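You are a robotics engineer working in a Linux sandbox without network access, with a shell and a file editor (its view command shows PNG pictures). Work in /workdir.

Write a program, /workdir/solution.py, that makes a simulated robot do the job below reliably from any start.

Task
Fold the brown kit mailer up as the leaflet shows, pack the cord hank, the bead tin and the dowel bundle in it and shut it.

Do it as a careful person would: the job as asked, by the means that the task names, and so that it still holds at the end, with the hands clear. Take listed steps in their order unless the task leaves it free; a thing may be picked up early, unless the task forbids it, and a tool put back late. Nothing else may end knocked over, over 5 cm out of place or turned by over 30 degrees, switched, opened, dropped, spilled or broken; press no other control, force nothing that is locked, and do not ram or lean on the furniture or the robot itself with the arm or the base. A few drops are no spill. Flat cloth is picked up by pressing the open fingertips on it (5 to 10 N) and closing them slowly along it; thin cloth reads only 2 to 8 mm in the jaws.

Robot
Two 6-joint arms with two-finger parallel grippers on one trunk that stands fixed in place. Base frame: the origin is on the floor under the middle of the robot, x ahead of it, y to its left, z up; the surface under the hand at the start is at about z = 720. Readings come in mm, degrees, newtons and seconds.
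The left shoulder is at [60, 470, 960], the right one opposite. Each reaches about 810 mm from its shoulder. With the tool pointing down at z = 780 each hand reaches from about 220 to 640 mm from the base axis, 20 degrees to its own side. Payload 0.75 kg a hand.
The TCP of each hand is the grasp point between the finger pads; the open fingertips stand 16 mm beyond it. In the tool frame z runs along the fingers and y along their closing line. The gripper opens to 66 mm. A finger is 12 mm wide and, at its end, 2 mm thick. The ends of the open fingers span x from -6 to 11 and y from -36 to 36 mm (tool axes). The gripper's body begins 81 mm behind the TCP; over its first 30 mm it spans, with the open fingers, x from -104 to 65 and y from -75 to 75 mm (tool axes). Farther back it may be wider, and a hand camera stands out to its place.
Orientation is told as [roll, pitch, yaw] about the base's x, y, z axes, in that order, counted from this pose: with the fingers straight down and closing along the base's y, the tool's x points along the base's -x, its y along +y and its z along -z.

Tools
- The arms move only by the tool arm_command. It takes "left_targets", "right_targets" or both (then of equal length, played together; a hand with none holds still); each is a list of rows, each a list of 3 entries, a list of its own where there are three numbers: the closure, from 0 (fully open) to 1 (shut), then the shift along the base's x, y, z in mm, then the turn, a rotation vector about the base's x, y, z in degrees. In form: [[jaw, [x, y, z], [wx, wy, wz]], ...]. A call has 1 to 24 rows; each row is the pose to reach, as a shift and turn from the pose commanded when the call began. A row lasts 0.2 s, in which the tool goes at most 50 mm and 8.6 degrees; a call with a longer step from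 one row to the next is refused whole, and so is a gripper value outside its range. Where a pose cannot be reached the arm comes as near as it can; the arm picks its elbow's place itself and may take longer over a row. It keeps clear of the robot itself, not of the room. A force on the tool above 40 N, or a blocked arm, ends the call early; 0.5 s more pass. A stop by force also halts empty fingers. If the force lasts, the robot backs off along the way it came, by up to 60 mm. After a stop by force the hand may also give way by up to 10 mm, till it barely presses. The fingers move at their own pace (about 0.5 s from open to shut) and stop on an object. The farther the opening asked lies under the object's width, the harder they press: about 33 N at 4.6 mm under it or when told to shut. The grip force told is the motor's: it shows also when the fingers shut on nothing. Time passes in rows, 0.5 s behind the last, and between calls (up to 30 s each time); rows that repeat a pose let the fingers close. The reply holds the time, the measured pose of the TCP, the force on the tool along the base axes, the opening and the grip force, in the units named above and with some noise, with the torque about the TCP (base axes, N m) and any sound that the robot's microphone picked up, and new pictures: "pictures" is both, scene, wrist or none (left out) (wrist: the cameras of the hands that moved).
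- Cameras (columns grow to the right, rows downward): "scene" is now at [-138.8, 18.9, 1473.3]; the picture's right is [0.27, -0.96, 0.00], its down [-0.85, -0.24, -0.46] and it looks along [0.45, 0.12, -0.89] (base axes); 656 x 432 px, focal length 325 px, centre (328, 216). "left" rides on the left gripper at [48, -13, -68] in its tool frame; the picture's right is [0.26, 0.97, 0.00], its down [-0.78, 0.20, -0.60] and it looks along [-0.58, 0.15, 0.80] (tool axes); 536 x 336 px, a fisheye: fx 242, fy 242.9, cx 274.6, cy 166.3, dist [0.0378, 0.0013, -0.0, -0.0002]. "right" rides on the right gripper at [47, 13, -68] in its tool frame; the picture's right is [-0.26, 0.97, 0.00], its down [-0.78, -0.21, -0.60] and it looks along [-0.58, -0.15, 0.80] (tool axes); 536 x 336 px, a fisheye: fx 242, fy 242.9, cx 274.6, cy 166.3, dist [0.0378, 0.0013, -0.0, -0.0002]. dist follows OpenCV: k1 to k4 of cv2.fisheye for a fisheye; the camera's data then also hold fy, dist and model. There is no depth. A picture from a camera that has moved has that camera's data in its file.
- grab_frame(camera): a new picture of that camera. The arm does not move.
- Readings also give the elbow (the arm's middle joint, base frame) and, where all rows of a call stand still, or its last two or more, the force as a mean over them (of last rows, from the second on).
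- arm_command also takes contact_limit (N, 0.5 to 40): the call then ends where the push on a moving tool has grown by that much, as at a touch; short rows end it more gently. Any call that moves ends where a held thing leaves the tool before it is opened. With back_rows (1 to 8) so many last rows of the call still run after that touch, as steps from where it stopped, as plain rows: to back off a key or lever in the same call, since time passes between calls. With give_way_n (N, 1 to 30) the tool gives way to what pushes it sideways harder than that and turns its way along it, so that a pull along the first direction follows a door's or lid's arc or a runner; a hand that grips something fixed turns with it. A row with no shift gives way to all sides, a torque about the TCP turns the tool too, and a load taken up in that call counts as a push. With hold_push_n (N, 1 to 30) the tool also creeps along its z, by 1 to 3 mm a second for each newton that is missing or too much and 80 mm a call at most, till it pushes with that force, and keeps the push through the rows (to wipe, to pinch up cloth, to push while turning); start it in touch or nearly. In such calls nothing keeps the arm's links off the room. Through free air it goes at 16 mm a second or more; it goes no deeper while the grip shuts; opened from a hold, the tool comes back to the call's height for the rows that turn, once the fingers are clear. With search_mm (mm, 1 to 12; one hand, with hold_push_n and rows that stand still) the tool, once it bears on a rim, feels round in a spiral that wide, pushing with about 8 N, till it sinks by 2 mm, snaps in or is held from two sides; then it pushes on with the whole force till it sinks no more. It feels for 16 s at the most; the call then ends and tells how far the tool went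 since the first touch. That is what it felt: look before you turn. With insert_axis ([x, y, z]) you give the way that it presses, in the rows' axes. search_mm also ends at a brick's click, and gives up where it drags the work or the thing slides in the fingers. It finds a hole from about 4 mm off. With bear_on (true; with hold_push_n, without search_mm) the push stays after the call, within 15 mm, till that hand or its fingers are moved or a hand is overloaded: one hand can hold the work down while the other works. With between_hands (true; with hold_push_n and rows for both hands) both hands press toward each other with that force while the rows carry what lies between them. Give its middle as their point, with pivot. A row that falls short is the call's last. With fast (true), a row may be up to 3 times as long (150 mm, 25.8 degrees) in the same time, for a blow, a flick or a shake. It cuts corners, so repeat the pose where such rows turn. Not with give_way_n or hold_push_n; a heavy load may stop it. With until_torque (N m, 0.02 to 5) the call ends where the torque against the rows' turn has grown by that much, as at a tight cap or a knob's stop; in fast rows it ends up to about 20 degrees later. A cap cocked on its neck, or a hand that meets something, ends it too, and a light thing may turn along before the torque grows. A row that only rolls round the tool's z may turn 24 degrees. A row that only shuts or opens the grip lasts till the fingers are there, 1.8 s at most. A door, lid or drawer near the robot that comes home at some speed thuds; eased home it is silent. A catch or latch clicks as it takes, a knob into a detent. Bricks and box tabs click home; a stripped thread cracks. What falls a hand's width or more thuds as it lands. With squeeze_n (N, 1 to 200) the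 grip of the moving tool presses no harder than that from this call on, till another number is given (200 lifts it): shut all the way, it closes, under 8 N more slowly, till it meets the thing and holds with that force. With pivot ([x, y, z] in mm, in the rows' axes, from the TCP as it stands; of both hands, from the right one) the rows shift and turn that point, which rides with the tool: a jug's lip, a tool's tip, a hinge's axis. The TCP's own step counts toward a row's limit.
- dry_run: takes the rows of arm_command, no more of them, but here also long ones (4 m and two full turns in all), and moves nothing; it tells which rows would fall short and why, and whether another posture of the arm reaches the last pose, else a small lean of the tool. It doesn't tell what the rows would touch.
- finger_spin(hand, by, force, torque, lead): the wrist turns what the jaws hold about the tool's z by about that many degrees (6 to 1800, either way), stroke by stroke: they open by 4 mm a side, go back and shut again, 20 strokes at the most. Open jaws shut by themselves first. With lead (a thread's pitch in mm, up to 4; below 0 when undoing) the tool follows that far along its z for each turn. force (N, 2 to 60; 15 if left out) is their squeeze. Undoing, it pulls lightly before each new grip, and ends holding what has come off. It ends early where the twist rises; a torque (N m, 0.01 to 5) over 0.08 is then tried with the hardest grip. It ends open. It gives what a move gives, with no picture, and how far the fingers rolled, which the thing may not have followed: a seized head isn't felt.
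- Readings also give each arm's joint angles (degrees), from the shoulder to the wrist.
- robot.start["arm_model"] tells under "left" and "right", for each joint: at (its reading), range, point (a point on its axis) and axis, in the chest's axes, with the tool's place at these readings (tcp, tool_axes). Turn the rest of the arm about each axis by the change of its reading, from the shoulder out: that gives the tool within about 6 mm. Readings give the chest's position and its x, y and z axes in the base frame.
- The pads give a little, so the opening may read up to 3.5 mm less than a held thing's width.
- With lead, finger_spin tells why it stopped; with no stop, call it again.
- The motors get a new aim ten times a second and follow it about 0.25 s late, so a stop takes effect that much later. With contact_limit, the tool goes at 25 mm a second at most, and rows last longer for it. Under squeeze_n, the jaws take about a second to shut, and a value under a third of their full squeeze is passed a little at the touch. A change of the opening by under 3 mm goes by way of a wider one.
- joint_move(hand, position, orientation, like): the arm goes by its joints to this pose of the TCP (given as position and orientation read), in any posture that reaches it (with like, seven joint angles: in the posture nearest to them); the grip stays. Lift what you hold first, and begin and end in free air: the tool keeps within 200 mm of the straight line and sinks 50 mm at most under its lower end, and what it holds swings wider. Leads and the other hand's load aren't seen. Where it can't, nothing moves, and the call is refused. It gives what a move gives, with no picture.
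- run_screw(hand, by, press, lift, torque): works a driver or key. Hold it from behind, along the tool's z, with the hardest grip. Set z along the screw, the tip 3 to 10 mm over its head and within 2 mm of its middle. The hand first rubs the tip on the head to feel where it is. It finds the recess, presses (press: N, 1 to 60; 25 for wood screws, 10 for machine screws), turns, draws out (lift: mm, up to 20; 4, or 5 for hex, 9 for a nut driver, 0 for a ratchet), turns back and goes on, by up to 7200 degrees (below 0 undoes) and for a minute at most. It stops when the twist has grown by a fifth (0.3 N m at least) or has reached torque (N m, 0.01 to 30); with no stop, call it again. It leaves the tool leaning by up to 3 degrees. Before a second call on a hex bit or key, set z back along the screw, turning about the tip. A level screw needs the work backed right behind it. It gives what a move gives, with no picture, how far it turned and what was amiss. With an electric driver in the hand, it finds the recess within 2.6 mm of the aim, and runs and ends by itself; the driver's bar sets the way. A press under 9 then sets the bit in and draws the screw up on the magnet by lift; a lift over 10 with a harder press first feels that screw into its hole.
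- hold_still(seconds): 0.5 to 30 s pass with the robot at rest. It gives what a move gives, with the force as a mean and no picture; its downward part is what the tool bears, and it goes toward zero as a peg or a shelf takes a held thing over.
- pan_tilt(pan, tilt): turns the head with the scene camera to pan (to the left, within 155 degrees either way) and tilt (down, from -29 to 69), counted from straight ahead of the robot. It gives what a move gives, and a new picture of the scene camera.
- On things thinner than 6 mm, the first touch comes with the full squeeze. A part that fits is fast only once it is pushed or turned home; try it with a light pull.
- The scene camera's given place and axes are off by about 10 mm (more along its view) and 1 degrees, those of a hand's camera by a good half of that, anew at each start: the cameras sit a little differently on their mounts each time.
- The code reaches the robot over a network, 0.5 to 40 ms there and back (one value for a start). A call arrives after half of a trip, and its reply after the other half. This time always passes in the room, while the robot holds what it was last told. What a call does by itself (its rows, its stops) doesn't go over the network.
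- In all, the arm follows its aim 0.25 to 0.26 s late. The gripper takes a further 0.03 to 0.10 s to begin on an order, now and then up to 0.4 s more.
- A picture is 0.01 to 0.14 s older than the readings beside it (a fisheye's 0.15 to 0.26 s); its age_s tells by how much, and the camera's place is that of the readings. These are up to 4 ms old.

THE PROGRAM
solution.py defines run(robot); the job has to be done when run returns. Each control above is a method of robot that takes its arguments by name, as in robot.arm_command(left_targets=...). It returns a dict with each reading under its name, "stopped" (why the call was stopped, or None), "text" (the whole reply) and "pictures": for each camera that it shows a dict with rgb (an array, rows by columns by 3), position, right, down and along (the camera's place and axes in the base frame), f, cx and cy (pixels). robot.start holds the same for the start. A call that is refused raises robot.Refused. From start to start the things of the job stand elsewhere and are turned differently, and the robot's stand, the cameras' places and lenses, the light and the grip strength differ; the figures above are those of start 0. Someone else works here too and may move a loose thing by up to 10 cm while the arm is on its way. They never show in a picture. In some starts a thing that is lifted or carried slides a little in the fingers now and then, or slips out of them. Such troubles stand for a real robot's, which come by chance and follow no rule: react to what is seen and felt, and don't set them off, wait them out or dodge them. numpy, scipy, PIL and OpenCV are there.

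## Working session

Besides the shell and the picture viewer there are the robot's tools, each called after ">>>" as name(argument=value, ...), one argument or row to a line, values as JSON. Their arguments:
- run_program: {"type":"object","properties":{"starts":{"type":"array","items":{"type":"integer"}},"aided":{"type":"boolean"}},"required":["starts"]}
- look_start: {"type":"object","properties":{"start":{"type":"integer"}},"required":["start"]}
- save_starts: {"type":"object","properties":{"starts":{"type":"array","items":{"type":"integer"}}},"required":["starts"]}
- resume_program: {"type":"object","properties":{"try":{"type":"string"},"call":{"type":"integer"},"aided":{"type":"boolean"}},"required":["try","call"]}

Start 0 reads:
clock: 0.0
left_position: [383.0, 305.3, 1037.3]
left_orientation: [0.4, 0.7, -0.1]
left_contact_force: [-0.4, -0.5, -0.8]
left_ft_torque: [0.0, -0.04, 0.0]
left_finger_gap: 66.0
left_grasp_force: 0.0
left_joint angles: [27.0, 1.3, 0.0, 92.8, 0.0, 86.8, 26.9]
left_elbow: [119.1, 440.0, 1259.1]
right_position: [399.5, -115.6, 959.9]
right_orientation: [-0.8, 0.7, 0.2]
right_contact_force: [-0.6, 0.6, -0.9]
right_ft_torque: [0.03, -0.01, 0.01]
right_finger_gap: 66.0
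right_grasp_force: 0.0
right_joint angles: [46.2, 28.8, 0.0, 67.8, 0.0, 84.5, 45.9]
right_elbow: [196.0, -327.9, 1194.0]
chest position: [-0.2, 0.2, 959.9]
chest axes: [[1.0, 0.0, 0.0], [0.0, 1.0, 0.0], [0.0, 0.0, 1.0]]
head pan, tilt: [15.5, 62.5]
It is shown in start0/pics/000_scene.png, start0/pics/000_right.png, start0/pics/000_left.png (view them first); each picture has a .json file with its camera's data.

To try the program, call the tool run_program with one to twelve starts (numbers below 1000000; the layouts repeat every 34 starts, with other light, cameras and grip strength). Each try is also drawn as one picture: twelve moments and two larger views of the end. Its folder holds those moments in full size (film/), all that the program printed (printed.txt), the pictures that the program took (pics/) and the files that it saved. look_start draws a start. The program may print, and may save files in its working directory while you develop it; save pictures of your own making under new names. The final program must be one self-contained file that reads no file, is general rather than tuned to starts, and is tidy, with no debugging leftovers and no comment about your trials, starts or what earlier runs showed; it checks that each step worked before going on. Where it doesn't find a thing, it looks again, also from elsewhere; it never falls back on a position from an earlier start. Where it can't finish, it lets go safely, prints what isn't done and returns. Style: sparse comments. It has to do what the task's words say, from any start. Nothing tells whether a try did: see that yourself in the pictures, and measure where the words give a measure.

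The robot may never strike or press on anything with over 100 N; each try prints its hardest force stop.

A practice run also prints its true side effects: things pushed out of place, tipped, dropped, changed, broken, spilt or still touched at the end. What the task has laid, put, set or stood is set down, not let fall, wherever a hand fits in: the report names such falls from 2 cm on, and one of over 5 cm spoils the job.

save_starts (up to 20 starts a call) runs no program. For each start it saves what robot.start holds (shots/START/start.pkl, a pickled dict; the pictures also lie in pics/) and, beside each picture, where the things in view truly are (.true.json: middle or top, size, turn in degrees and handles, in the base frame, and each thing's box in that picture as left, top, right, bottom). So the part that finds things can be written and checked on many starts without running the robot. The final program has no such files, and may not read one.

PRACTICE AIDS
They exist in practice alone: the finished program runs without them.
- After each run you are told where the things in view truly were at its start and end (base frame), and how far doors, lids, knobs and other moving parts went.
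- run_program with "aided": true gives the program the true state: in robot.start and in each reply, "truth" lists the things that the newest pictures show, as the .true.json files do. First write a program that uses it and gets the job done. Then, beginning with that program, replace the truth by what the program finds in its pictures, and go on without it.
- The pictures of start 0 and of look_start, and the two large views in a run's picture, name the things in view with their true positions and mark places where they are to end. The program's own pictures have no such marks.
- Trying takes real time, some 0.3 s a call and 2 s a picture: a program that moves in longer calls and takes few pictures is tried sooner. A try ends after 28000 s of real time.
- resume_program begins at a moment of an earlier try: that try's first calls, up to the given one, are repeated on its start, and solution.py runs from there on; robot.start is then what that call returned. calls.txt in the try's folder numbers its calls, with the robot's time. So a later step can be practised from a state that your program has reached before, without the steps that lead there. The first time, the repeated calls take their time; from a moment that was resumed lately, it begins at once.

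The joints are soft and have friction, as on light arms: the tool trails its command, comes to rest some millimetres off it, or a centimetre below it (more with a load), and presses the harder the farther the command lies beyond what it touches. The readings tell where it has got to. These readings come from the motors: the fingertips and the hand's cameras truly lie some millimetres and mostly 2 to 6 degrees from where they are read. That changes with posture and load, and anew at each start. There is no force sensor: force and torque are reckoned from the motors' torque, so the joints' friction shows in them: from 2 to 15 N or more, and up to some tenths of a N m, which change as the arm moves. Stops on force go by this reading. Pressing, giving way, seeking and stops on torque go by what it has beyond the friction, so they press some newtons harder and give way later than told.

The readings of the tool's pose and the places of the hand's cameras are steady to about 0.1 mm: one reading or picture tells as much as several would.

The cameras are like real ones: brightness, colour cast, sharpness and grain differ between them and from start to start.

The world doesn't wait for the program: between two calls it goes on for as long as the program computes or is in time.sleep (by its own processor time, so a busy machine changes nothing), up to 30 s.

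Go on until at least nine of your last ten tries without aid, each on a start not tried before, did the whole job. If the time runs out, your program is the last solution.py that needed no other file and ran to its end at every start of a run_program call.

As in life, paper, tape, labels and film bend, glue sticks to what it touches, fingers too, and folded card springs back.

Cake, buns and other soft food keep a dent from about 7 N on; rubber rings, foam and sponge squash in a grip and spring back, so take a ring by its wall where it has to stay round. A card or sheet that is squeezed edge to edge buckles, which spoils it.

```bash
cd /workdir; ls -laR . | head -50; cat start0/pics/*.json; nproc; free -g; python3 -c "import cv2, numpy, scipy; print(cv2.__version__, numpy.__version__, scipy.__version__)"
```

```text
.:
total 16
drwxr-xr-x  4 agent agent 4096 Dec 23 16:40 .
drwxr-xr-x 22 root  root  4096 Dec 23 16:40 ..
drwxr-xr-x  2 agent agent 4096 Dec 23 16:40 pics
drwxr-xr-x  3 agent agent 4096 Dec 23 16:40 start0

./pics:
total 8
drwxr-xr-x 2 agent agent 4096 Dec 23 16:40 .
drwxr-xr-x 4 agent agent 4096 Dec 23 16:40 ..

./start0:
total 12
drwxr-xr-x 3 agent agent 4096 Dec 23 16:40 .
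drwxr-xr-x 4 agent agent 4096 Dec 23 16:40 ..
drwxr-xr-x 2 agent agent 4096 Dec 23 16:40 pics

./start0/pics:
total 972
drwxr-xr-x 2 agent agent   4096 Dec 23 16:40 .
drwxr-xr-x 3 agent agent   4096 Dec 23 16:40 ..
-rw-r--r-- 1 agent agent    270 Jan  1  1970 000_left.json
-rw-r--r-- 1 agent agent 240379 Jan  1  1970 000_left.png
-rw-r--r-- 1 agent agent    270 Jan  1  1970 000_right.json
-rw-r--r-- 1 agent agent 296024 Jan  1  1970 000_right.png
-rw-r--r-- 1 agent agent    193 Jan  1  1970 000_scene.json
-rw-r--r-- 1 agent agent 433092 Jan  1  1970 000_scene.png
{"position": [337.0, 292.2, 1105.5], "right": [-0.2529, 0.9674, 0.0102], "down": [0.7845, 0.1989, 0.5874], "along": [0.5663, 0.1566, -0.8092], "f": 242.0, "cx": 274.6, "cy": 166.3, "fy": 242.9, "dist": [0.0378, 0.0013, -0.0, -0.0002], "model": "fisheye", "age_s": 0.164}{"position": [352.1, -102.4, 1028.3], "right": [0.2529, 0.9673, -0.0164], "down": [0.7839, -0.195, 0.5895], "along": [0.567, -0.162, -0.8077], "f": 242.0, "cx": 274.6, "cy": 166.3, "fy": 242.9, "dist": [0.0378, 0.0013, -0.0, -0.0002], "model": "fisheye", "age_s": 0.194}{"position": [-138.8, 18.9, 1473.3], "right": [0.2673, -0.9636, 0.0], "down": [-0.8547, -0.2371, -0.4618], "along": [0.445, 0.1235, -0.887], "f": 324.9, "cx": 328.0, "cy": 216.0, "age_s": 0.03}2
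               total        used        free      shared  buff/cache   available
Mem:               3           0           3           0           0           3
Swap:              0           0           0
4.12.0 2.3.5 1.16.1
```

View /workdir/start0/pics/000_scene.png

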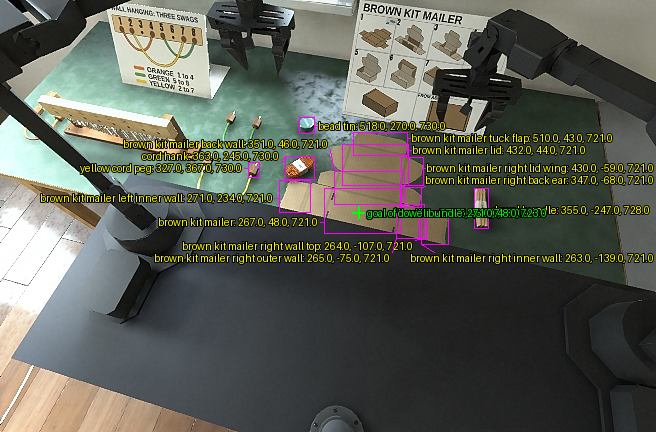

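View /workdir/start0/pics/000_right.png

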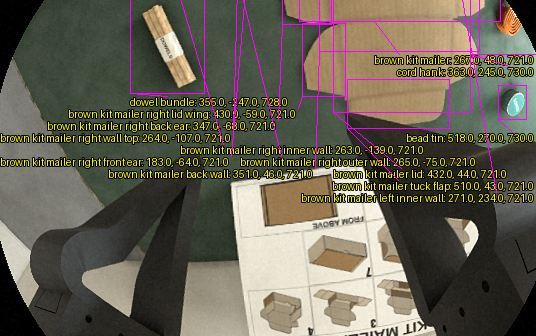

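View /workdir/start0/pics/000_left.png

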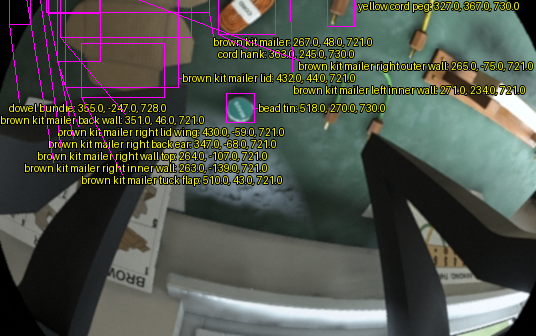

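>>> save_starts(
  starts=[0,1,2,3,4,5,6,7,8,9,10,11,12,13,14,15,16,17,18,19],
)

```text
shots/0: start.pkl, pics/000_scene.true.json, pics/000_right.true.json, pics/000_left.true.json
shots/1: start.pkl, pics/000_scene.true.json, pics/000_right.true.json, pics/000_left.true.json
shots/2: start.pkl, pics/000_scene.true.json, pics/000_right.true.json, pics/000_left.true.json
shots/3: start.pkl, pics/000_scene.true.json, pics/000_right.true.json, pics/000_left.true.json
shots/4: start.pkl, pics/000_scene.true.json, pics/000_right.true.json, pics/000_left.true.json
shots/5: start.pkl, pics/000_scene.true.json, pics/000_right.true.json, pics/000_left.true.json
shots/6: start.pkl, pics/000_scene.true.json, pics/000_right.true.json, pics/000_left.true.json
shots/7: start.pkl, pics/000_scene.true.json, pics/000_right.true.json, pics/000_left.true.json
shots/8: start.pkl, pics/000_scene.true.json, pics/000_right.true.json, pics/000_left.true.json
shots/9: start.pkl, pics/000_scene.true.json, pics/000_right.true.json, pics/000_left.true.json
shots/10: start.pkl, pics/000_scene.true.json, pics/000_right.true.json, pics/000_left.true.json
shots/11: start.pkl, pics/000_scene.true.json, pics/000_right.true.json, pics/000_left.true.json
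shots/12: start.pkl, pics/000_scene.true.json, pics/000_right.true.json, pics/000_left.true.json
shots/13: start.pkl, pics/000_scene.true.json, pics/000_right.true.json, pics/000_left.true.json
shots/14: start.pkl, pics/000_scene.true.json, pics/000_right.true.json, pics/000_left.true.json
shots/15: start.pkl, pics/000_scene.true.json, pics/000_right.true.json, pics/000_left.true.json
shots/16: start.pkl, pics/000_scene.true.json, pics/000_right.true.json, pics/000_left.true.json
shots/17: start.pkl, pics/000_scene.true.json, pics/000_right.true.json, pics/000_left.true.json
shots/18: start.pkl, pics/000_scene.true.json, pics/000_right.true.json, pics/000_left.true.json
shots/19: start.pkl, pics/000_scene.true.json, pics/000_right.true.json, pics/000_left.true.json
```

```bash
cd /workdir; ls -R shots/0; cat shots/0/pics/000_scene.true.json; python3 -c "
import pickle
d=pickle.load(open('shots/0/start.pkl','rb'))
for k,v in d.items():
    if k=='pictures':
        for c,p in v.items(): print(c,{a:(b if a!='rgb' else b.shape) for a,b in p.items()})
    else: print(k,':',v)
"
```

```text
shots/0:
pics
start.pkl

shots/0/pics:
000_left.json
000_left.png
000_left.true.json
000_right.json
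000_right.png
000_right.true.json
000_scene.json
000_scene.png
000_scene.true.json
{"time_s": 0.0, "things": [{"name": "brown kit mailer", "centre": [267.0, 48.0, 721.0], "size": [186.0, 108.0, 3.0], "yaw": -91.0, "tilt": 0, "foot_top_z": [720.0, 723.0], "box": [324, 188, 401, 233]}, {"name": "cord hank", "centre": [363.0, 245.0, 730.0], "size": [84.0, 41.0, 20.0], "yaw": 143.0, "tilt": 0, "foot_top_z": [720.0, 740.0], "box": [285, 156, 314, 179]}, {"name": "brown kit mailer inside", "top": [271.0, 48.0, 723.0], "size": [142.0, 81.0], "yaw": -91.0}, {"name": "bead tin", "centre": [518.0, 270.0, 730.0], "size": [44.0, 44.0, 20.0], "yaw": -143.0, "tilt": 0, "foot_top_z": [720.0, 740.0], "box": [299, 117, 314, 133]}, {"name": "dowel bundle", "centre": [355.0, -247.0, 728.0], "size": [110.0, 25.0, 17.0], "yaw": 6.0, "tilt": 0, "foot_top_z": [720.0, 737.0], "box": [474, 188, 488, 228]}, {"name": "brown kit mailer right lid wing", "centre": [430.0, -59.0, 721.0], "handles": [[441.0, -79.0, 721.0]], "moves": "turns", "axis": [-1.0, 0.02, 0.0], "pivot": [428.0, -38.0, 721.0], "now": 0.0, "shut_open": [90.0, 0.0], "box": [401, 157, 423, 185]}, {"name": "brown kit mailer right back ear", "centre": [347.0, -68.0, 721.0], "handles": [[342.0, -86.0, 721.0]], "moves": "turns", "axis": [-1.0, 0.02, 0.0], "pivot": [349.0, -44.0, 721.0], "now": 0.0, "shut_open": [90.0, 0.0], "box": [400, 187, 421, 207]}, {"name": "brown kit mailer right wall top", "centre": [264.0, -107.0, 721.0], "moves": "turns", "axis": [-1.0, 0.02, 0.0], "pivot": [264.0, -103.0, 721.0], "now": 0.0, "shut_open": [90.0, 0.0], "box": [419, 210, 426, 239]}, {"name": "brown kit mailer right inner wall", "centre": [263.0, -139.0, 721.0], "handles": [[263.0, -160.0, 721.0]], "moves": "turns", "axis": [-1.0, 0.02, 0.0], "pivot":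 [264.0, -110.0, 721.0], "now": 0.0, "shut_open": [90.0, 0.0], "box": [421, 211, 448, 244]}, {"name": "brown kit mailer right outer wall", "centre": [265.0, -75.0, 721.0], "moves": "turns", "axis": [-1.0, 0.02, 0.0], "pivot": [265.0, -45.0, 721.0], "now": -0.0, "shut_open": [90.0, 0.0], "box": [396, 204, 424, 238]}, {"name": "brown kit mailer lid", "centre": [432.0, 44.0, 721.0], "moves": "turns", "axis": [-0.02, -1.0, 0.0], "pivot": [379.0, 45.0, 721.0], "now": -0.0, "shut_open": [90.0, 0.0], "box": [342, 144, 408, 185]}, {"name": "brown kit mailer back wall", "centre": [351.0, 46.0, 721.0], "moves": "turns", "axis": [-0.02, -1.0, 0.0], "pivot": [321.0, 47.0, 721.0], "now": -0.0, "shut_open": [90.0, 0.0], "box": [334, 171, 404, 204]}, {"name": "brown kit mailer tuck flap", "centre": [510.0, 43.0, 721.0], "handles": [[527.0, 42.0, 721.0]], "moves": "turns", "axis": [-0.02, -1.0, 0.0], "pivot": [484.0, 43.0, 721.0], "now": -0.0, "shut_open": [90.0, 0.0], "box": [353, 132, 407, 155]}, {"name": "yellow cord peg", "centre": [327.0, 367.0, 730.0], "size": [21.0, 21.0, 48.0], "yaw": -90.0, "tilt": 90, "foot_top_z": [720.0, 741.0], "box": [248, 162, 259, 177]}, {"name": "brown kit mailer right front ear", "centre": [183.0, -64.0, 721.0], "handles": [[187.0, -82.0, 721.0]], "moves": "turns", "axis": [-1.0, 0.02, 0.0], "pivot": [182.0, -40.0, 721.0], "now": -0.0, "shut_open": [90.0, 0.0]}, {"name": "brown kit mailer left inner wall", "centre": [271.0, 234.0, 721.0], "handles": [[272.0, 255.0, 721.0]], "moves": "turns", "axis": [1.0, -0.02, 0.0], "pivot": [271.0, 206.0, 721.0], "now": 0.0, "shut_open": [90.0, 0.0], "box": [279, 180, 310, 212]}]}stopped : None
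text : clock: 0.0
left_position: [383.0, 305.3, 1037.3]
left_orientation: [0.4, 0.7, -0.1]
left_contact_force: [-0.4, -0.5, -0.8]
left_ft_torque: [0.0, -0.04, 0.0]
left_finger_gap: 66.0
left_grasp_force: 0.0
left_joint angles: [27.0, 1.3, 0.0, 92.8, 0.0, 86.8, 26.9]
left_elbow: [119.1, 440.0, 1259.1]
right_position: [399.5, -115.6, 959.9]
right_orientation: [-0.8, 0.7, 0.2]
right_contact_force: [-0.6, 0.6, -0.9]
right_ft_torque: [0.03, -0.01, 0.01]
right_finger_gap: 66.0
right_grasp_force: 0.0
right_joint angles: [46.2, 28.8, 0.0, 67.8, 0.0, 84.5, 45.9]
right_elbow: [196.0, -327.9, 1194.0]
chest position: [-0.2, 0.2, 959.9]
chest axes: [[1.0, 0.0, 0.0], [0.0, 1.0, 0.0], [0.0, 0.0, 1.0]]
head pan, tilt: [15.5, 62.5]
clock : 0.0
left_position : [383.0, 305.3, 1037.3]
left_orientation : [0.4, 0.7, -0.1]
left_contact_force : [-0.4, -0.5, -0.8]
left_ft_torque : [0.0, -0.04, 0.0]
left_finger_gap : 66.0
left_grasp_force : 0.0
left_joint angles : [27.0, 1.3, 0.0, 92.8, 0.0, 86.8, 26.9]
left_elbow : [119.1, 440.0, 1259.1]
right_position : [399.5, -115.6, 959.9]
right_orientation : [-0.8, 0.7, 0.2]
right_contact_force : [-0.6, 0.6, -0.9]
right_ft_torque : [0.03, -0.01, 0.01]
right_finger_gap : 66.0
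right_grasp_force : 0.0
right_joint angles : [46.2, 28.8, 0.0, 67.8, 0.0, 84.5, 45.9]
right_elbow : [196.0, -327.9, 1194.0]
chest position : [-0.2, 0.2, 959.9]
chest axes : [[1.0, 0.0, 0.0], [0.0, 1.0, 0.0], [0.0, 0.0, 1.0]]
head pan, tilt : [15.5, 62.5]
scene {'position': array([-138.8,   18.9, 1473.3]), 'right': array([ 0.2673, -0.9636,  0.    ]), 'down': array([-0.8547, -0.2371, -0.4618]), 'along': array([ 0.445 ,  0.1235, -0.887 ]), 'f': 324.9, 'cx': 328.0, 'cy': 216.0, 'age_s': 0.03, 'rgb': (432, 656, 3)}
right {'position': array([ 352.1, -102.4, 1028.3]), 'right': array([ 0.2529,  0.9673, -0.0164]), 'down': array([ 0.7839, -0.195 ,  0.5895]), 'along': array([ 0.567 , -0.162 , -0.8077]), 'f': 242.0, 'cx': 274.6, 'cy': 166.3, 'fy': 242.9, 'dist': array([ 0.0378,  0.0013, -0.    , -0.0002]), 'model': 'fisheye', 'age_s': 0.194, 'rgb': (336, 536, 3)}
left {'position': array([ 337. ,  292.2, 1105.5]), 'right': array([-0.2529,  0.9674,  0.0102]), 'down': array([0.7845, 0.1989, 0.5874]), 'along': array([ 0.5663,  0.1566, -0.8092]), 'f': 242.0, 'cx': 274.6, 'cy': 166.3, 'fy': 242.9, 'dist': array([ 0.0378,  0.0013, -0.    , -0.0002]), 'model': 'fisheye', 'age_s': 0.164, 'rgb': (336, 536, 3)}
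arm_model : {'left': {'at': [27.05, 1.32, 0.0, 92.8, -0.02, 86.77, 26.88], 'range': [[-175.0, 175.0], [-104.0, 70.0], [0.0, 0.0], [2.0, 178.0], [-175.0, 175.0], [-105.0, 126.0], [-175.0, 175.0]], 'point': [[60.0, 470.0, -48.0], [60.0, 470.0, 0.0], [60.0, 470.0, 0.0], [119.2, 439.8, 298.5], [296.9, 349.1, 284.2], [385.7, 303.7, 277.0], [384.2, 304.5, 172.2]], 'axis': [[0.0, 0.0, -1.0], [0.4548, 0.8906, 0.0], [0.0, 0.0, 0.0], [0.4548, 0.8906, 0.0], [-0.8883, 0.4536, 0.0719], [0.4548, 0.8906, 0.0004], [0.0138, -0.0075, 0.9999]], 'slides': [False, False, False, False, False, False, False], 'tcp': [383.0, 305.2, 77.2], 'tool_axes': [[-0.9999, 0.0021, 0.013], [0.0022, 1.0, 0.0075], [-0.013, 0.0075, -0.9999]]}, 'right': {'at': [46.19, 28.77, 0.0, 67.85, 0.02, 84.45, 45.92], 'range': [[-175.0, 175.0], [-104.0, 70.0], [0.0, 0.0], [2.0, 178.0], [-175.0, 175.0], [-105.0, 126.0], [-175.0, 175.0]], 'point': [[60.0, -470.0, -48.1], [60.0, -470.0, 0.0], [60.0, -470.0, 0.0], [196.1, -328.1, 234.3], [333.6, -184.8, 211.2], [402.4, -113.1, 199.7], [401.0, -114.5, 95.0]], 'axis': [[0.0, 0.0, 1.0], [-0.7217, 0.6923, 0.0], [0.0, 0.0, 0.0], [-0.7217, 0.6923, 0.0], [0.6876, 0.7168, -0.1153], [-0.7216, 0.6923, 0.0003], [-0.0131, -0.0133, -0.9998]], 'slides': [False, False, False, False, False, False, False], 'tcp': [399.8, -115.7, 0.0], 'tool_axes': [[-0.9999, -0.0039, 0.0124], [-0.0041, 0.9999, -0.0133], [-0.0123, -0.0133, -0.9998]]}}
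```

>>> save_starts(
  starts=[20,21,22,23,24,25,26,27,28,29,30,31,32,33],
)

```text
shots/20: start.pkl, pics/000_scene.true.json, pics/000_right.true.json, pics/000_left.true.json
shots/21: start.pkl, pics/000_scene.true.json, pics/000_right.true.json, pics/000_left.true.json
shots/22: start.pkl, pics/000_scene.true.json, pics/000_right.true.json, pics/000_left.true.json
shots/23: start.pkl, pics/000_scene.true.json, pics/000_right.true.json, pics/000_left.true.json
shots/24: start.pkl, pics/000_scene.true.json, pics/000_right.true.json, pics/000_left.true.json
shots/25: start.pkl, pics/000_scene.true.json, pics/000_right.true.json, pics/000_left.true.json
shots/26: start.pkl, pics/000_scene.true.json, pics/000_right.true.json, pics/000_left.true.json
shots/27: start.pkl, pics/000_scene.true.json, pics/000_right.true.json, pics/000_left.true.json
shots/28: start.pkl, pics/000_scene.true.json, pics/000_right.true.json, pics/000_left.true.json
shots/29: start.pkl, pics/000_scene.true.json, pics/000_right.true.json, pics/000_left.true.json
shots/30: start.pkl, pics/000_scene.true.json, pics/000_right.true.json, pics/000_left.true.json
shots/31: start.pkl, pics/000_scene.true.json, pics/000_right.true.json, pics/000_left.true.json
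shots/32: start.pkl, pics/000_scene.true.json, pics/000_right.true.json, pics/000_left.true.json
shots/33: start.pkl, pics/000_scene.true.json, pics/000_right.true.json, pics/000_left.true.json
```

```bash
cd /workdir; mkdir -p tmp; cat > tmp/sum.py <<'E'
import json,pickle,numpy as np
for s in range(34):
    th={}
    for c in ['scene','left','right']:
        for t in json.load(open(f'shots/{s}/pics/000_{c}.true.json'))['things']:
            th[t['name']]=t
    d=pickle.load(open(f'shots/{s}/start.pkl','rb'))
    o=[]
    for n in ['brown kit mailer','cord hank','bead tin','dowel bundle']:
        t=th.get(n)
        o.append(f"{t['centre']} {t['size']} {t['yaw']}" if t else 'none')
    print(s,' | '.join(o).replace('.0',''), d['head pan, tilt'],d['chest position'])
    print('     ',[n for n in th if 'mailer' not in n and n not in('cord hank','bead tin','dowel bundle')], d['left_position'],d['right_position'])
E
python3 tmp/sum.py
python3 -c "
import pickle,cv2,numpy as np
for k in range(3):
  ims=[]
  for s in range(12*k,min(12*k+12,34)):
    d=pickle.load(open(f'shots/{s}/start.pkl','rb'))
    im=d['pictures']['scene']['rgb'][:,:,::-1].copy()
    cv2.putText(im,str(s),(10,420),0,1,(0,255,255),2)
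    ims.append(im)
  while len(ims)<12: ims.append(ims[0]*0)
  cv2.imwrite(f'tmp/sheet{k}.jpg',np.vstack([np.hstack(ims[i*3:i*3+3]) for i in range(4)]))
"
```

```text
0 [267, 48, 721] [186, 108, 3] -91 | [363, 245, 730] [84, 41, 20] 143 | [518, 270, 730] [44, 44, 20] -143 | [355, -247, 728] [110, 25, 17] 6 [15.5, 62.5] [-0.2, 0.2, 959.9]
      ['yellow cord peg'] [383.0, 305.3, 1037.3] [399.5, -115.6, 959.9]
1 [379, -1, 721] [186, 108, 3] -58 | [491, 312, 730] [84, 41, 20] -153 | [321, 296, 730] [44, 44, 20] -82 | [547, -303, 728] [110, 25, 17] 34 [-11.9, 45.4] [-0.2, -0.1, 960.0]
      [] [363.5, 205.2, 1024.9] [277.6, -78.5, 1038.4]
2 [353, -34, 721] [186, 108, 3] -76 | [417, 266, 730] [84, 41, 20] -65 | [543, 184, 730] [44, 44, 20] -7 | [525, -220, 728] [110, 25, 17] 12 [-7.0, 52.3] [-0.0, 0.0, 959.8]
      [] [367.2, 198.6, 1034.0] [340.4, -89.7, 979.2]
3 [308, 97, 721] [186, 108, 3] -78 | [514, 314, 730] [84, 41, 20] -18 | [319, 347, 730] [44, 44, 20] 48 | [378, -204, 728] [110, 25, 17] -136 [20.2, 55.7] [-0.1, -0.2, 960.0]
      ['green cord peg', 'yellow cord peg'] [452.3, 339.7, 959.6] [287.5, -13.5, 944.5]
4 [348, -2, 721] [186, 108, 3] -82 | [635, 168, 730] [84, 41, 20] 73 | [604, 278, 730] [44, 44, 20] 96 | [568, -299, 728] [110, 25, 17] 166 [5.3, 50.8] [-0.2, -0.1, 960.0]
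      ['yellow cord peg', 'yellow swag cord'] [385.1, 219.9, 981.2] [322.0, -144.1, 1008.2]
5 [306, 39, 721] [186, 108, 3] -92 | [303, 325, 730] [84, 41, 20] 0 | [531, 259, 730] [44, 44, 20] -143 | [461, -281, 728] [110, 25, 17] -86 [17.8, 66.6] [0.1, -0.0, 960.0]
      ['yellow cord peg'] [345.8, 233.4, 984.4] [278.2, -72.3, 1022.7]
6 [314, -36, 721] [186, 108, 3] -109 | [506, 164, 730] [84, 41, 20] 173 | [449, 292, 730] [44, 44, 20] 12 | [495, -322, 728] [110, 25, 17] 64 [3.2, 63.1] [0.1, 0.2, 960.0]
      [] [331.9, 121.4, 1019.7] [373.7, -185.2, 1013.2]
7 [307, -37, 721] [186, 108, 3] -80 | [456, 221, 730] [84, 41, 20] -76 | [360, 311, 730] [44, 44, 20] 70 | [448, -257, 728] [110, 25, 17] 89 [-16.1, 63.5] [-0.1, 0.1, 959.9]
      [] [325.5, 135.4, 1053.0] [329.8, -124.1, 994.7]
8 [310, -10, 721] [186, 108, 3] -99 | [454, 370, 730] [84, 41, 20] -153 | [410, 267, 730] [44, 44, 20] 68 | [435, -277, 728] [110, 25, 17] 140 [4.7, 60.0] [-0.0, -0.2, 960.0]
      [] [375.8, 285.7, 1053.2] [279.5, -63.5, 924.8]
9 [326, 46, 721] [186, 108, 3] -85 | [383, 362, 730] [84, 41, 20] -64 | [496, 369, 730] [44, 44, 20] 176 | [532, -147, 728] [110, 25, 17] -83 [5.6, 55.6] [-0.0, -0.0, 960.0]
      ['yellow cord peg', 'yellow swag cord', 'green cord peg', 'green swag cord'] [390.7, 388.3, 967.2] [286.2, -28.2, 1043.9]
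10 [303, 36, 721] [186, 108, 3] -102 | [494, 154, 730] [84, 41, 20] 1 | [533, 232, 730] [44, 44, 20] 42 | [499, -254, 728] [110, 25, 17] -25 [-6.0, 64.1] [-0.0, 0.1, 960.0]
      [] [376.3, 179.1, 957.1] [384.6, -159.2, 971.6]
11 [282, 123, 721] [186, 108, 3] -98 | [538, 281, 730] [84, 41, 20] -85 | [443, 304, 730] [44, 44, 20] -135 | [408, -199, 728] [110, 25, 17] 103 [-1.0, 48.5] [-0.0, 0.1, 960.1]
      ['yellow cord peg', 'green cord peg', 'green swag cord'] [392.6, 420.9, 1006.2] [283.8, -44.6, 924.6]
12 [351, 23, 721] [186, 108, 3] -99 | [561, 195, 730] [84, 41, 20] 16 | [461, 411, 730] [44, 44, 20] 26 | [554, -204, 728] [110, 25, 17] -41 [18.8, 59.2] [-0.0, 0.0, 960.0]
      [] [353.1, 223.5, 1046.5] [406.2, -89.8, 951.4]
13 [331, 7, 721] [186, 108, 3] -121 | [517, 220, 730] [84, 41, 20] -129 | [418, 315, 730] [44, 44, 20] -31 | [399, -301, 728] [110, 25, 17] 177 [17.0, 60.3] [0.2, -0.1, 960.2]
      [] [346.2, 234.3, 1055.8] [340.2, -90.5, 990.5]
14 [343, 16, 721] [186, 108, 3] -91 | [587, 211, 730] [84, 41, 20] -115 | [462, 215, 730] [44, 44, 20] 17 | [479, -205, 728] [110, 25, 17] -31 [-13.4, 45.8] [-0.2, -0.1, 959.9]
      [] [377.0, 177.3, 1005.4] [401.3, -110.9, 967.2]
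15 [263, -130, 721] [186, 108, 3] -108 | [404, 172, 730] [84, 41, 20] -134 | [480, 22, 730] [44, 44, 20] 38 | [415, -389, 728] [110, 25, 17] 65 [-11.3, 56.8] [-0.0, -0.1, 960.0]
      [] [285.9, 34.9, 1036.7] [461.3, -336.0, 1010.0]
16 [279, -84, 721] [186, 108, 3] -107 | [479, 55, 730] [84, 41, 20] -109 | [431, 168, 730] [44, 44, 20] 2 | [482, -342, 728] [110, 25, 17] -110 [-24.3, 52.5] [-0.1, -0.0, 960.0]
      [] [335.8, 108.0, 1048.7] [335.9, -247.1, 1052.6]
17 [271, 4, 721] [186, 108, 3] -67 | [519, 240, 730] [84, 41, 20] 97 | [332, 283, 730] [44, 44, 20] 139 | [396, -259, 728] [110, 25, 17] 68 [-14.8, 65.6] [0.0, 0.0, 960.1]
      ['green cord peg', 'yellow cord peg', 'green swag cord'] [439.7, 285.8, 982.3] [328.7, -127.2, 1000.1]
18 [298, -60, 721] [186, 108, 3] -74 | [483, 176, 730] [84, 41, 20] 139 | [374, 189, 730] [44, 44, 20] -100 | [495, -381, 728] [110, 25, 17] 143 [-7.5, 47.8] [0.0, 0.0, 959.8]
      [] [337.8, 99.0, 1011.0] [447.6, -296.9, 959.0]
19 [298, 55, 721] [186, 108, 3] -116 | [529, 265, 730] [84, 41, 20] -61 | [440, 331, 730] [44, 44, 20] -54 | [344, -212, 728] [110, 25, 17] 89 [6.6, 50.8] [0.0, 0.0, 960.0]
      [] [350.1, 301.1, 1031.4] [284.2, -45.8, 924.4]
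20 [282, -105, 721] [186, 108, 3] -101 | [315, 170, 730] [84, 41, 20] 141 | [495, 84, 730] [44, 44, 20] 176 | [436, -321, 728] [110, 25, 17] 153 [-3.4, 63.5] [0.0, 0.1, 960.0]
      ['yellow cord peg'] [343.3, 79.2, 972.4] [341.0, -241.6, 1026.5]
21 [315, -25, 721] [186, 108, 3] -100 | [464, 184, 730] [84, 41, 20] 1 | [563, 276, 730] [44, 44, 20] 22 | [330, -298, 728] [110, 25, 17] -32 [-6.1, 57.2] [-0.1, -0.0, 960.0]
      ['yellow cord peg'] [436.9, 255.4, 995.4] [372.3, -187.3, 970.5]
22 [255, 64, 721] [186, 108, 3] -98 | [516, 271, 730] [84, 41, 20] 108 | [438, 381, 730] [44, 44, 20] 69 | [486, -170, 728] [110, 25, 17] 23 [10.6, 50.0] [-0.2, -0.1, 959.9]
      [] [419.6, 342.5, 1054.2] [350.4, -37.5, 1003.3]
23 [282, 138, 721] [186, 108, 3] -102 | [528, 389, 730] [84, 41, 20] 69 | [433, 296, 730] [44, 44, 20] -180 | [438, -190, 728] [110, 25, 17] 140 [13.0, 62.8] [-0.0, 0.0, 960.0]
      ['yellow cord peg'] [349.1, 424.9, 1030.8] [352.0, -15.1, 989.2]
24 [319, -47, 721] [186, 108, 3] -97 | [490, 165, 730] [84, 41, 20] -179 | [565, 242, 730] [44, 44, 20] -82 | [395, -361, 728] [110, 25, 17] -21 [-20.6, 49.1] [-0.1, -0.1, 960.0]
      [] [379.8, 172.7, 997.8] [324.8, -137.4, 1026.1]
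25 [284, -128, 721] [186, 108, 3] -68 | [343, 106, 730] [84, 41, 20] 11 | [357, 203, 730] [44, 44, 20] 9 | [443, -347, 728] [110, 25, 17] -121 [-20.1, 60.9] [0.1, 0.1, 959.8]
      [] [344.4, 76.0, 1018.7] [433.5, -358.8, 981.0]
26 [314, 117, 721] [186, 108, 3] -109 | [503, 351, 730] [84, 41, 20] -163 | [530, 276, 730] [44, 44, 20] 162 | [463, -222, 728] [110, 25, 17] 103 [-1.2, 50.2] [0.0, -0.0, 960.0]
      ['yellow cord peg', 'yellow swag cord'] [386.5, 386.7, 964.2] [345.5, -67.6, 980.8]
27 [324, 98, 721] [186, 108, 3] -89 | [582, 289, 730] [84, 41, 20] 117 | [391, 367, 730] [44, 44, 20] -117 | [530, -124, 728] [110, 25, 17] 70 [5.9, 54.1] [0.1, -0.1, 959.8]
      [] [369.3, 278.7, 1029.7] [351.7, -24.5, 955.0]
28 [326, 22, 721] [186, 108, 3] -55 | [483, 303, 730] [84, 41, 20] -61 | [403, 270, 730] [44, 44, 20] 175 | [526, -211, 728] [110, 25, 17] -119 [-12.5, 66.4] [-0.0, 0.0, 960.0]
      ['green cord peg', 'yellow cord peg'] [456.6, 293.9, 982.5] [340.7, -88.0, 968.6]
29 [320, 11, 721] [186, 108, 3] -120 | [424, 289, 730] [84, 41, 20] -149 | [257, 243, 730] [44, 44, 20] -170 | [370, -285, 728] [110, 25, 17] 78 [-5.3, 68.0] [-0.1, 0.0, 960.1]
      [] [390.2, 226.0, 1024.5] [345.9, -68.2, 985.6]
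30 [300, 156, 721] [186, 108, 3] -123 | [501, 425, 730] [84, 41, 20] 30 | [509, 316, 730] [44, 44, 20] -41 | [479, -193, 728] [110, 25, 17] 166 [17.1, 60.5] [0.0, 0.1, 959.8]
      ['yellow cord peg', 'green cord peg', 'green swag cord', 'yellow swag cord'] [379.2, 435.9, 960.5] [287.5, -24.7, 1054.1]
31 [348, 32, 721] [186, 108, 3] -75 | [410, 279, 730] [84, 41, 20] 98 | [482, 324, 730] [44, 44, 20] -30 | [538, -269, 728] [110, 25, 17] 158 [-8.3, 64.8] [0.1, -0.1, 960.1]
      [] [343.0, 239.2, 998.6] [342.4, -81.5, 996.1]
32 [333, -71, 721] [186, 108, 3] -61 | [580, 199, 730] [84, 41, 20] -103 | [309, 169, 730] [44, 44, 20] 80 | [518, -376, 728] [110, 25, 17] -107 [-7.3, 55.9] [0.1, 0.1, 960.0]
      ['yellow cord peg'] [383.2, 164.4, 962.9] [363.1, -204.9, 990.0]
33 [244, 111, 721] [186, 108, 3] -78 | [540, 274, 730] [84, 41, 20] 102 | [416, 349, 730] [44, 44, 20] -45 | [434, -171, 728] [110, 25, 17] -32 [2.0, 50.1] [-0.0, -0.1, 960.0]
      ['yellow cord peg', 'green cord peg', 'green swag cord', 'yellow swag cord'] [377.7, 398.9, 962.5] [289.1, 6.6, 1052.2]
```

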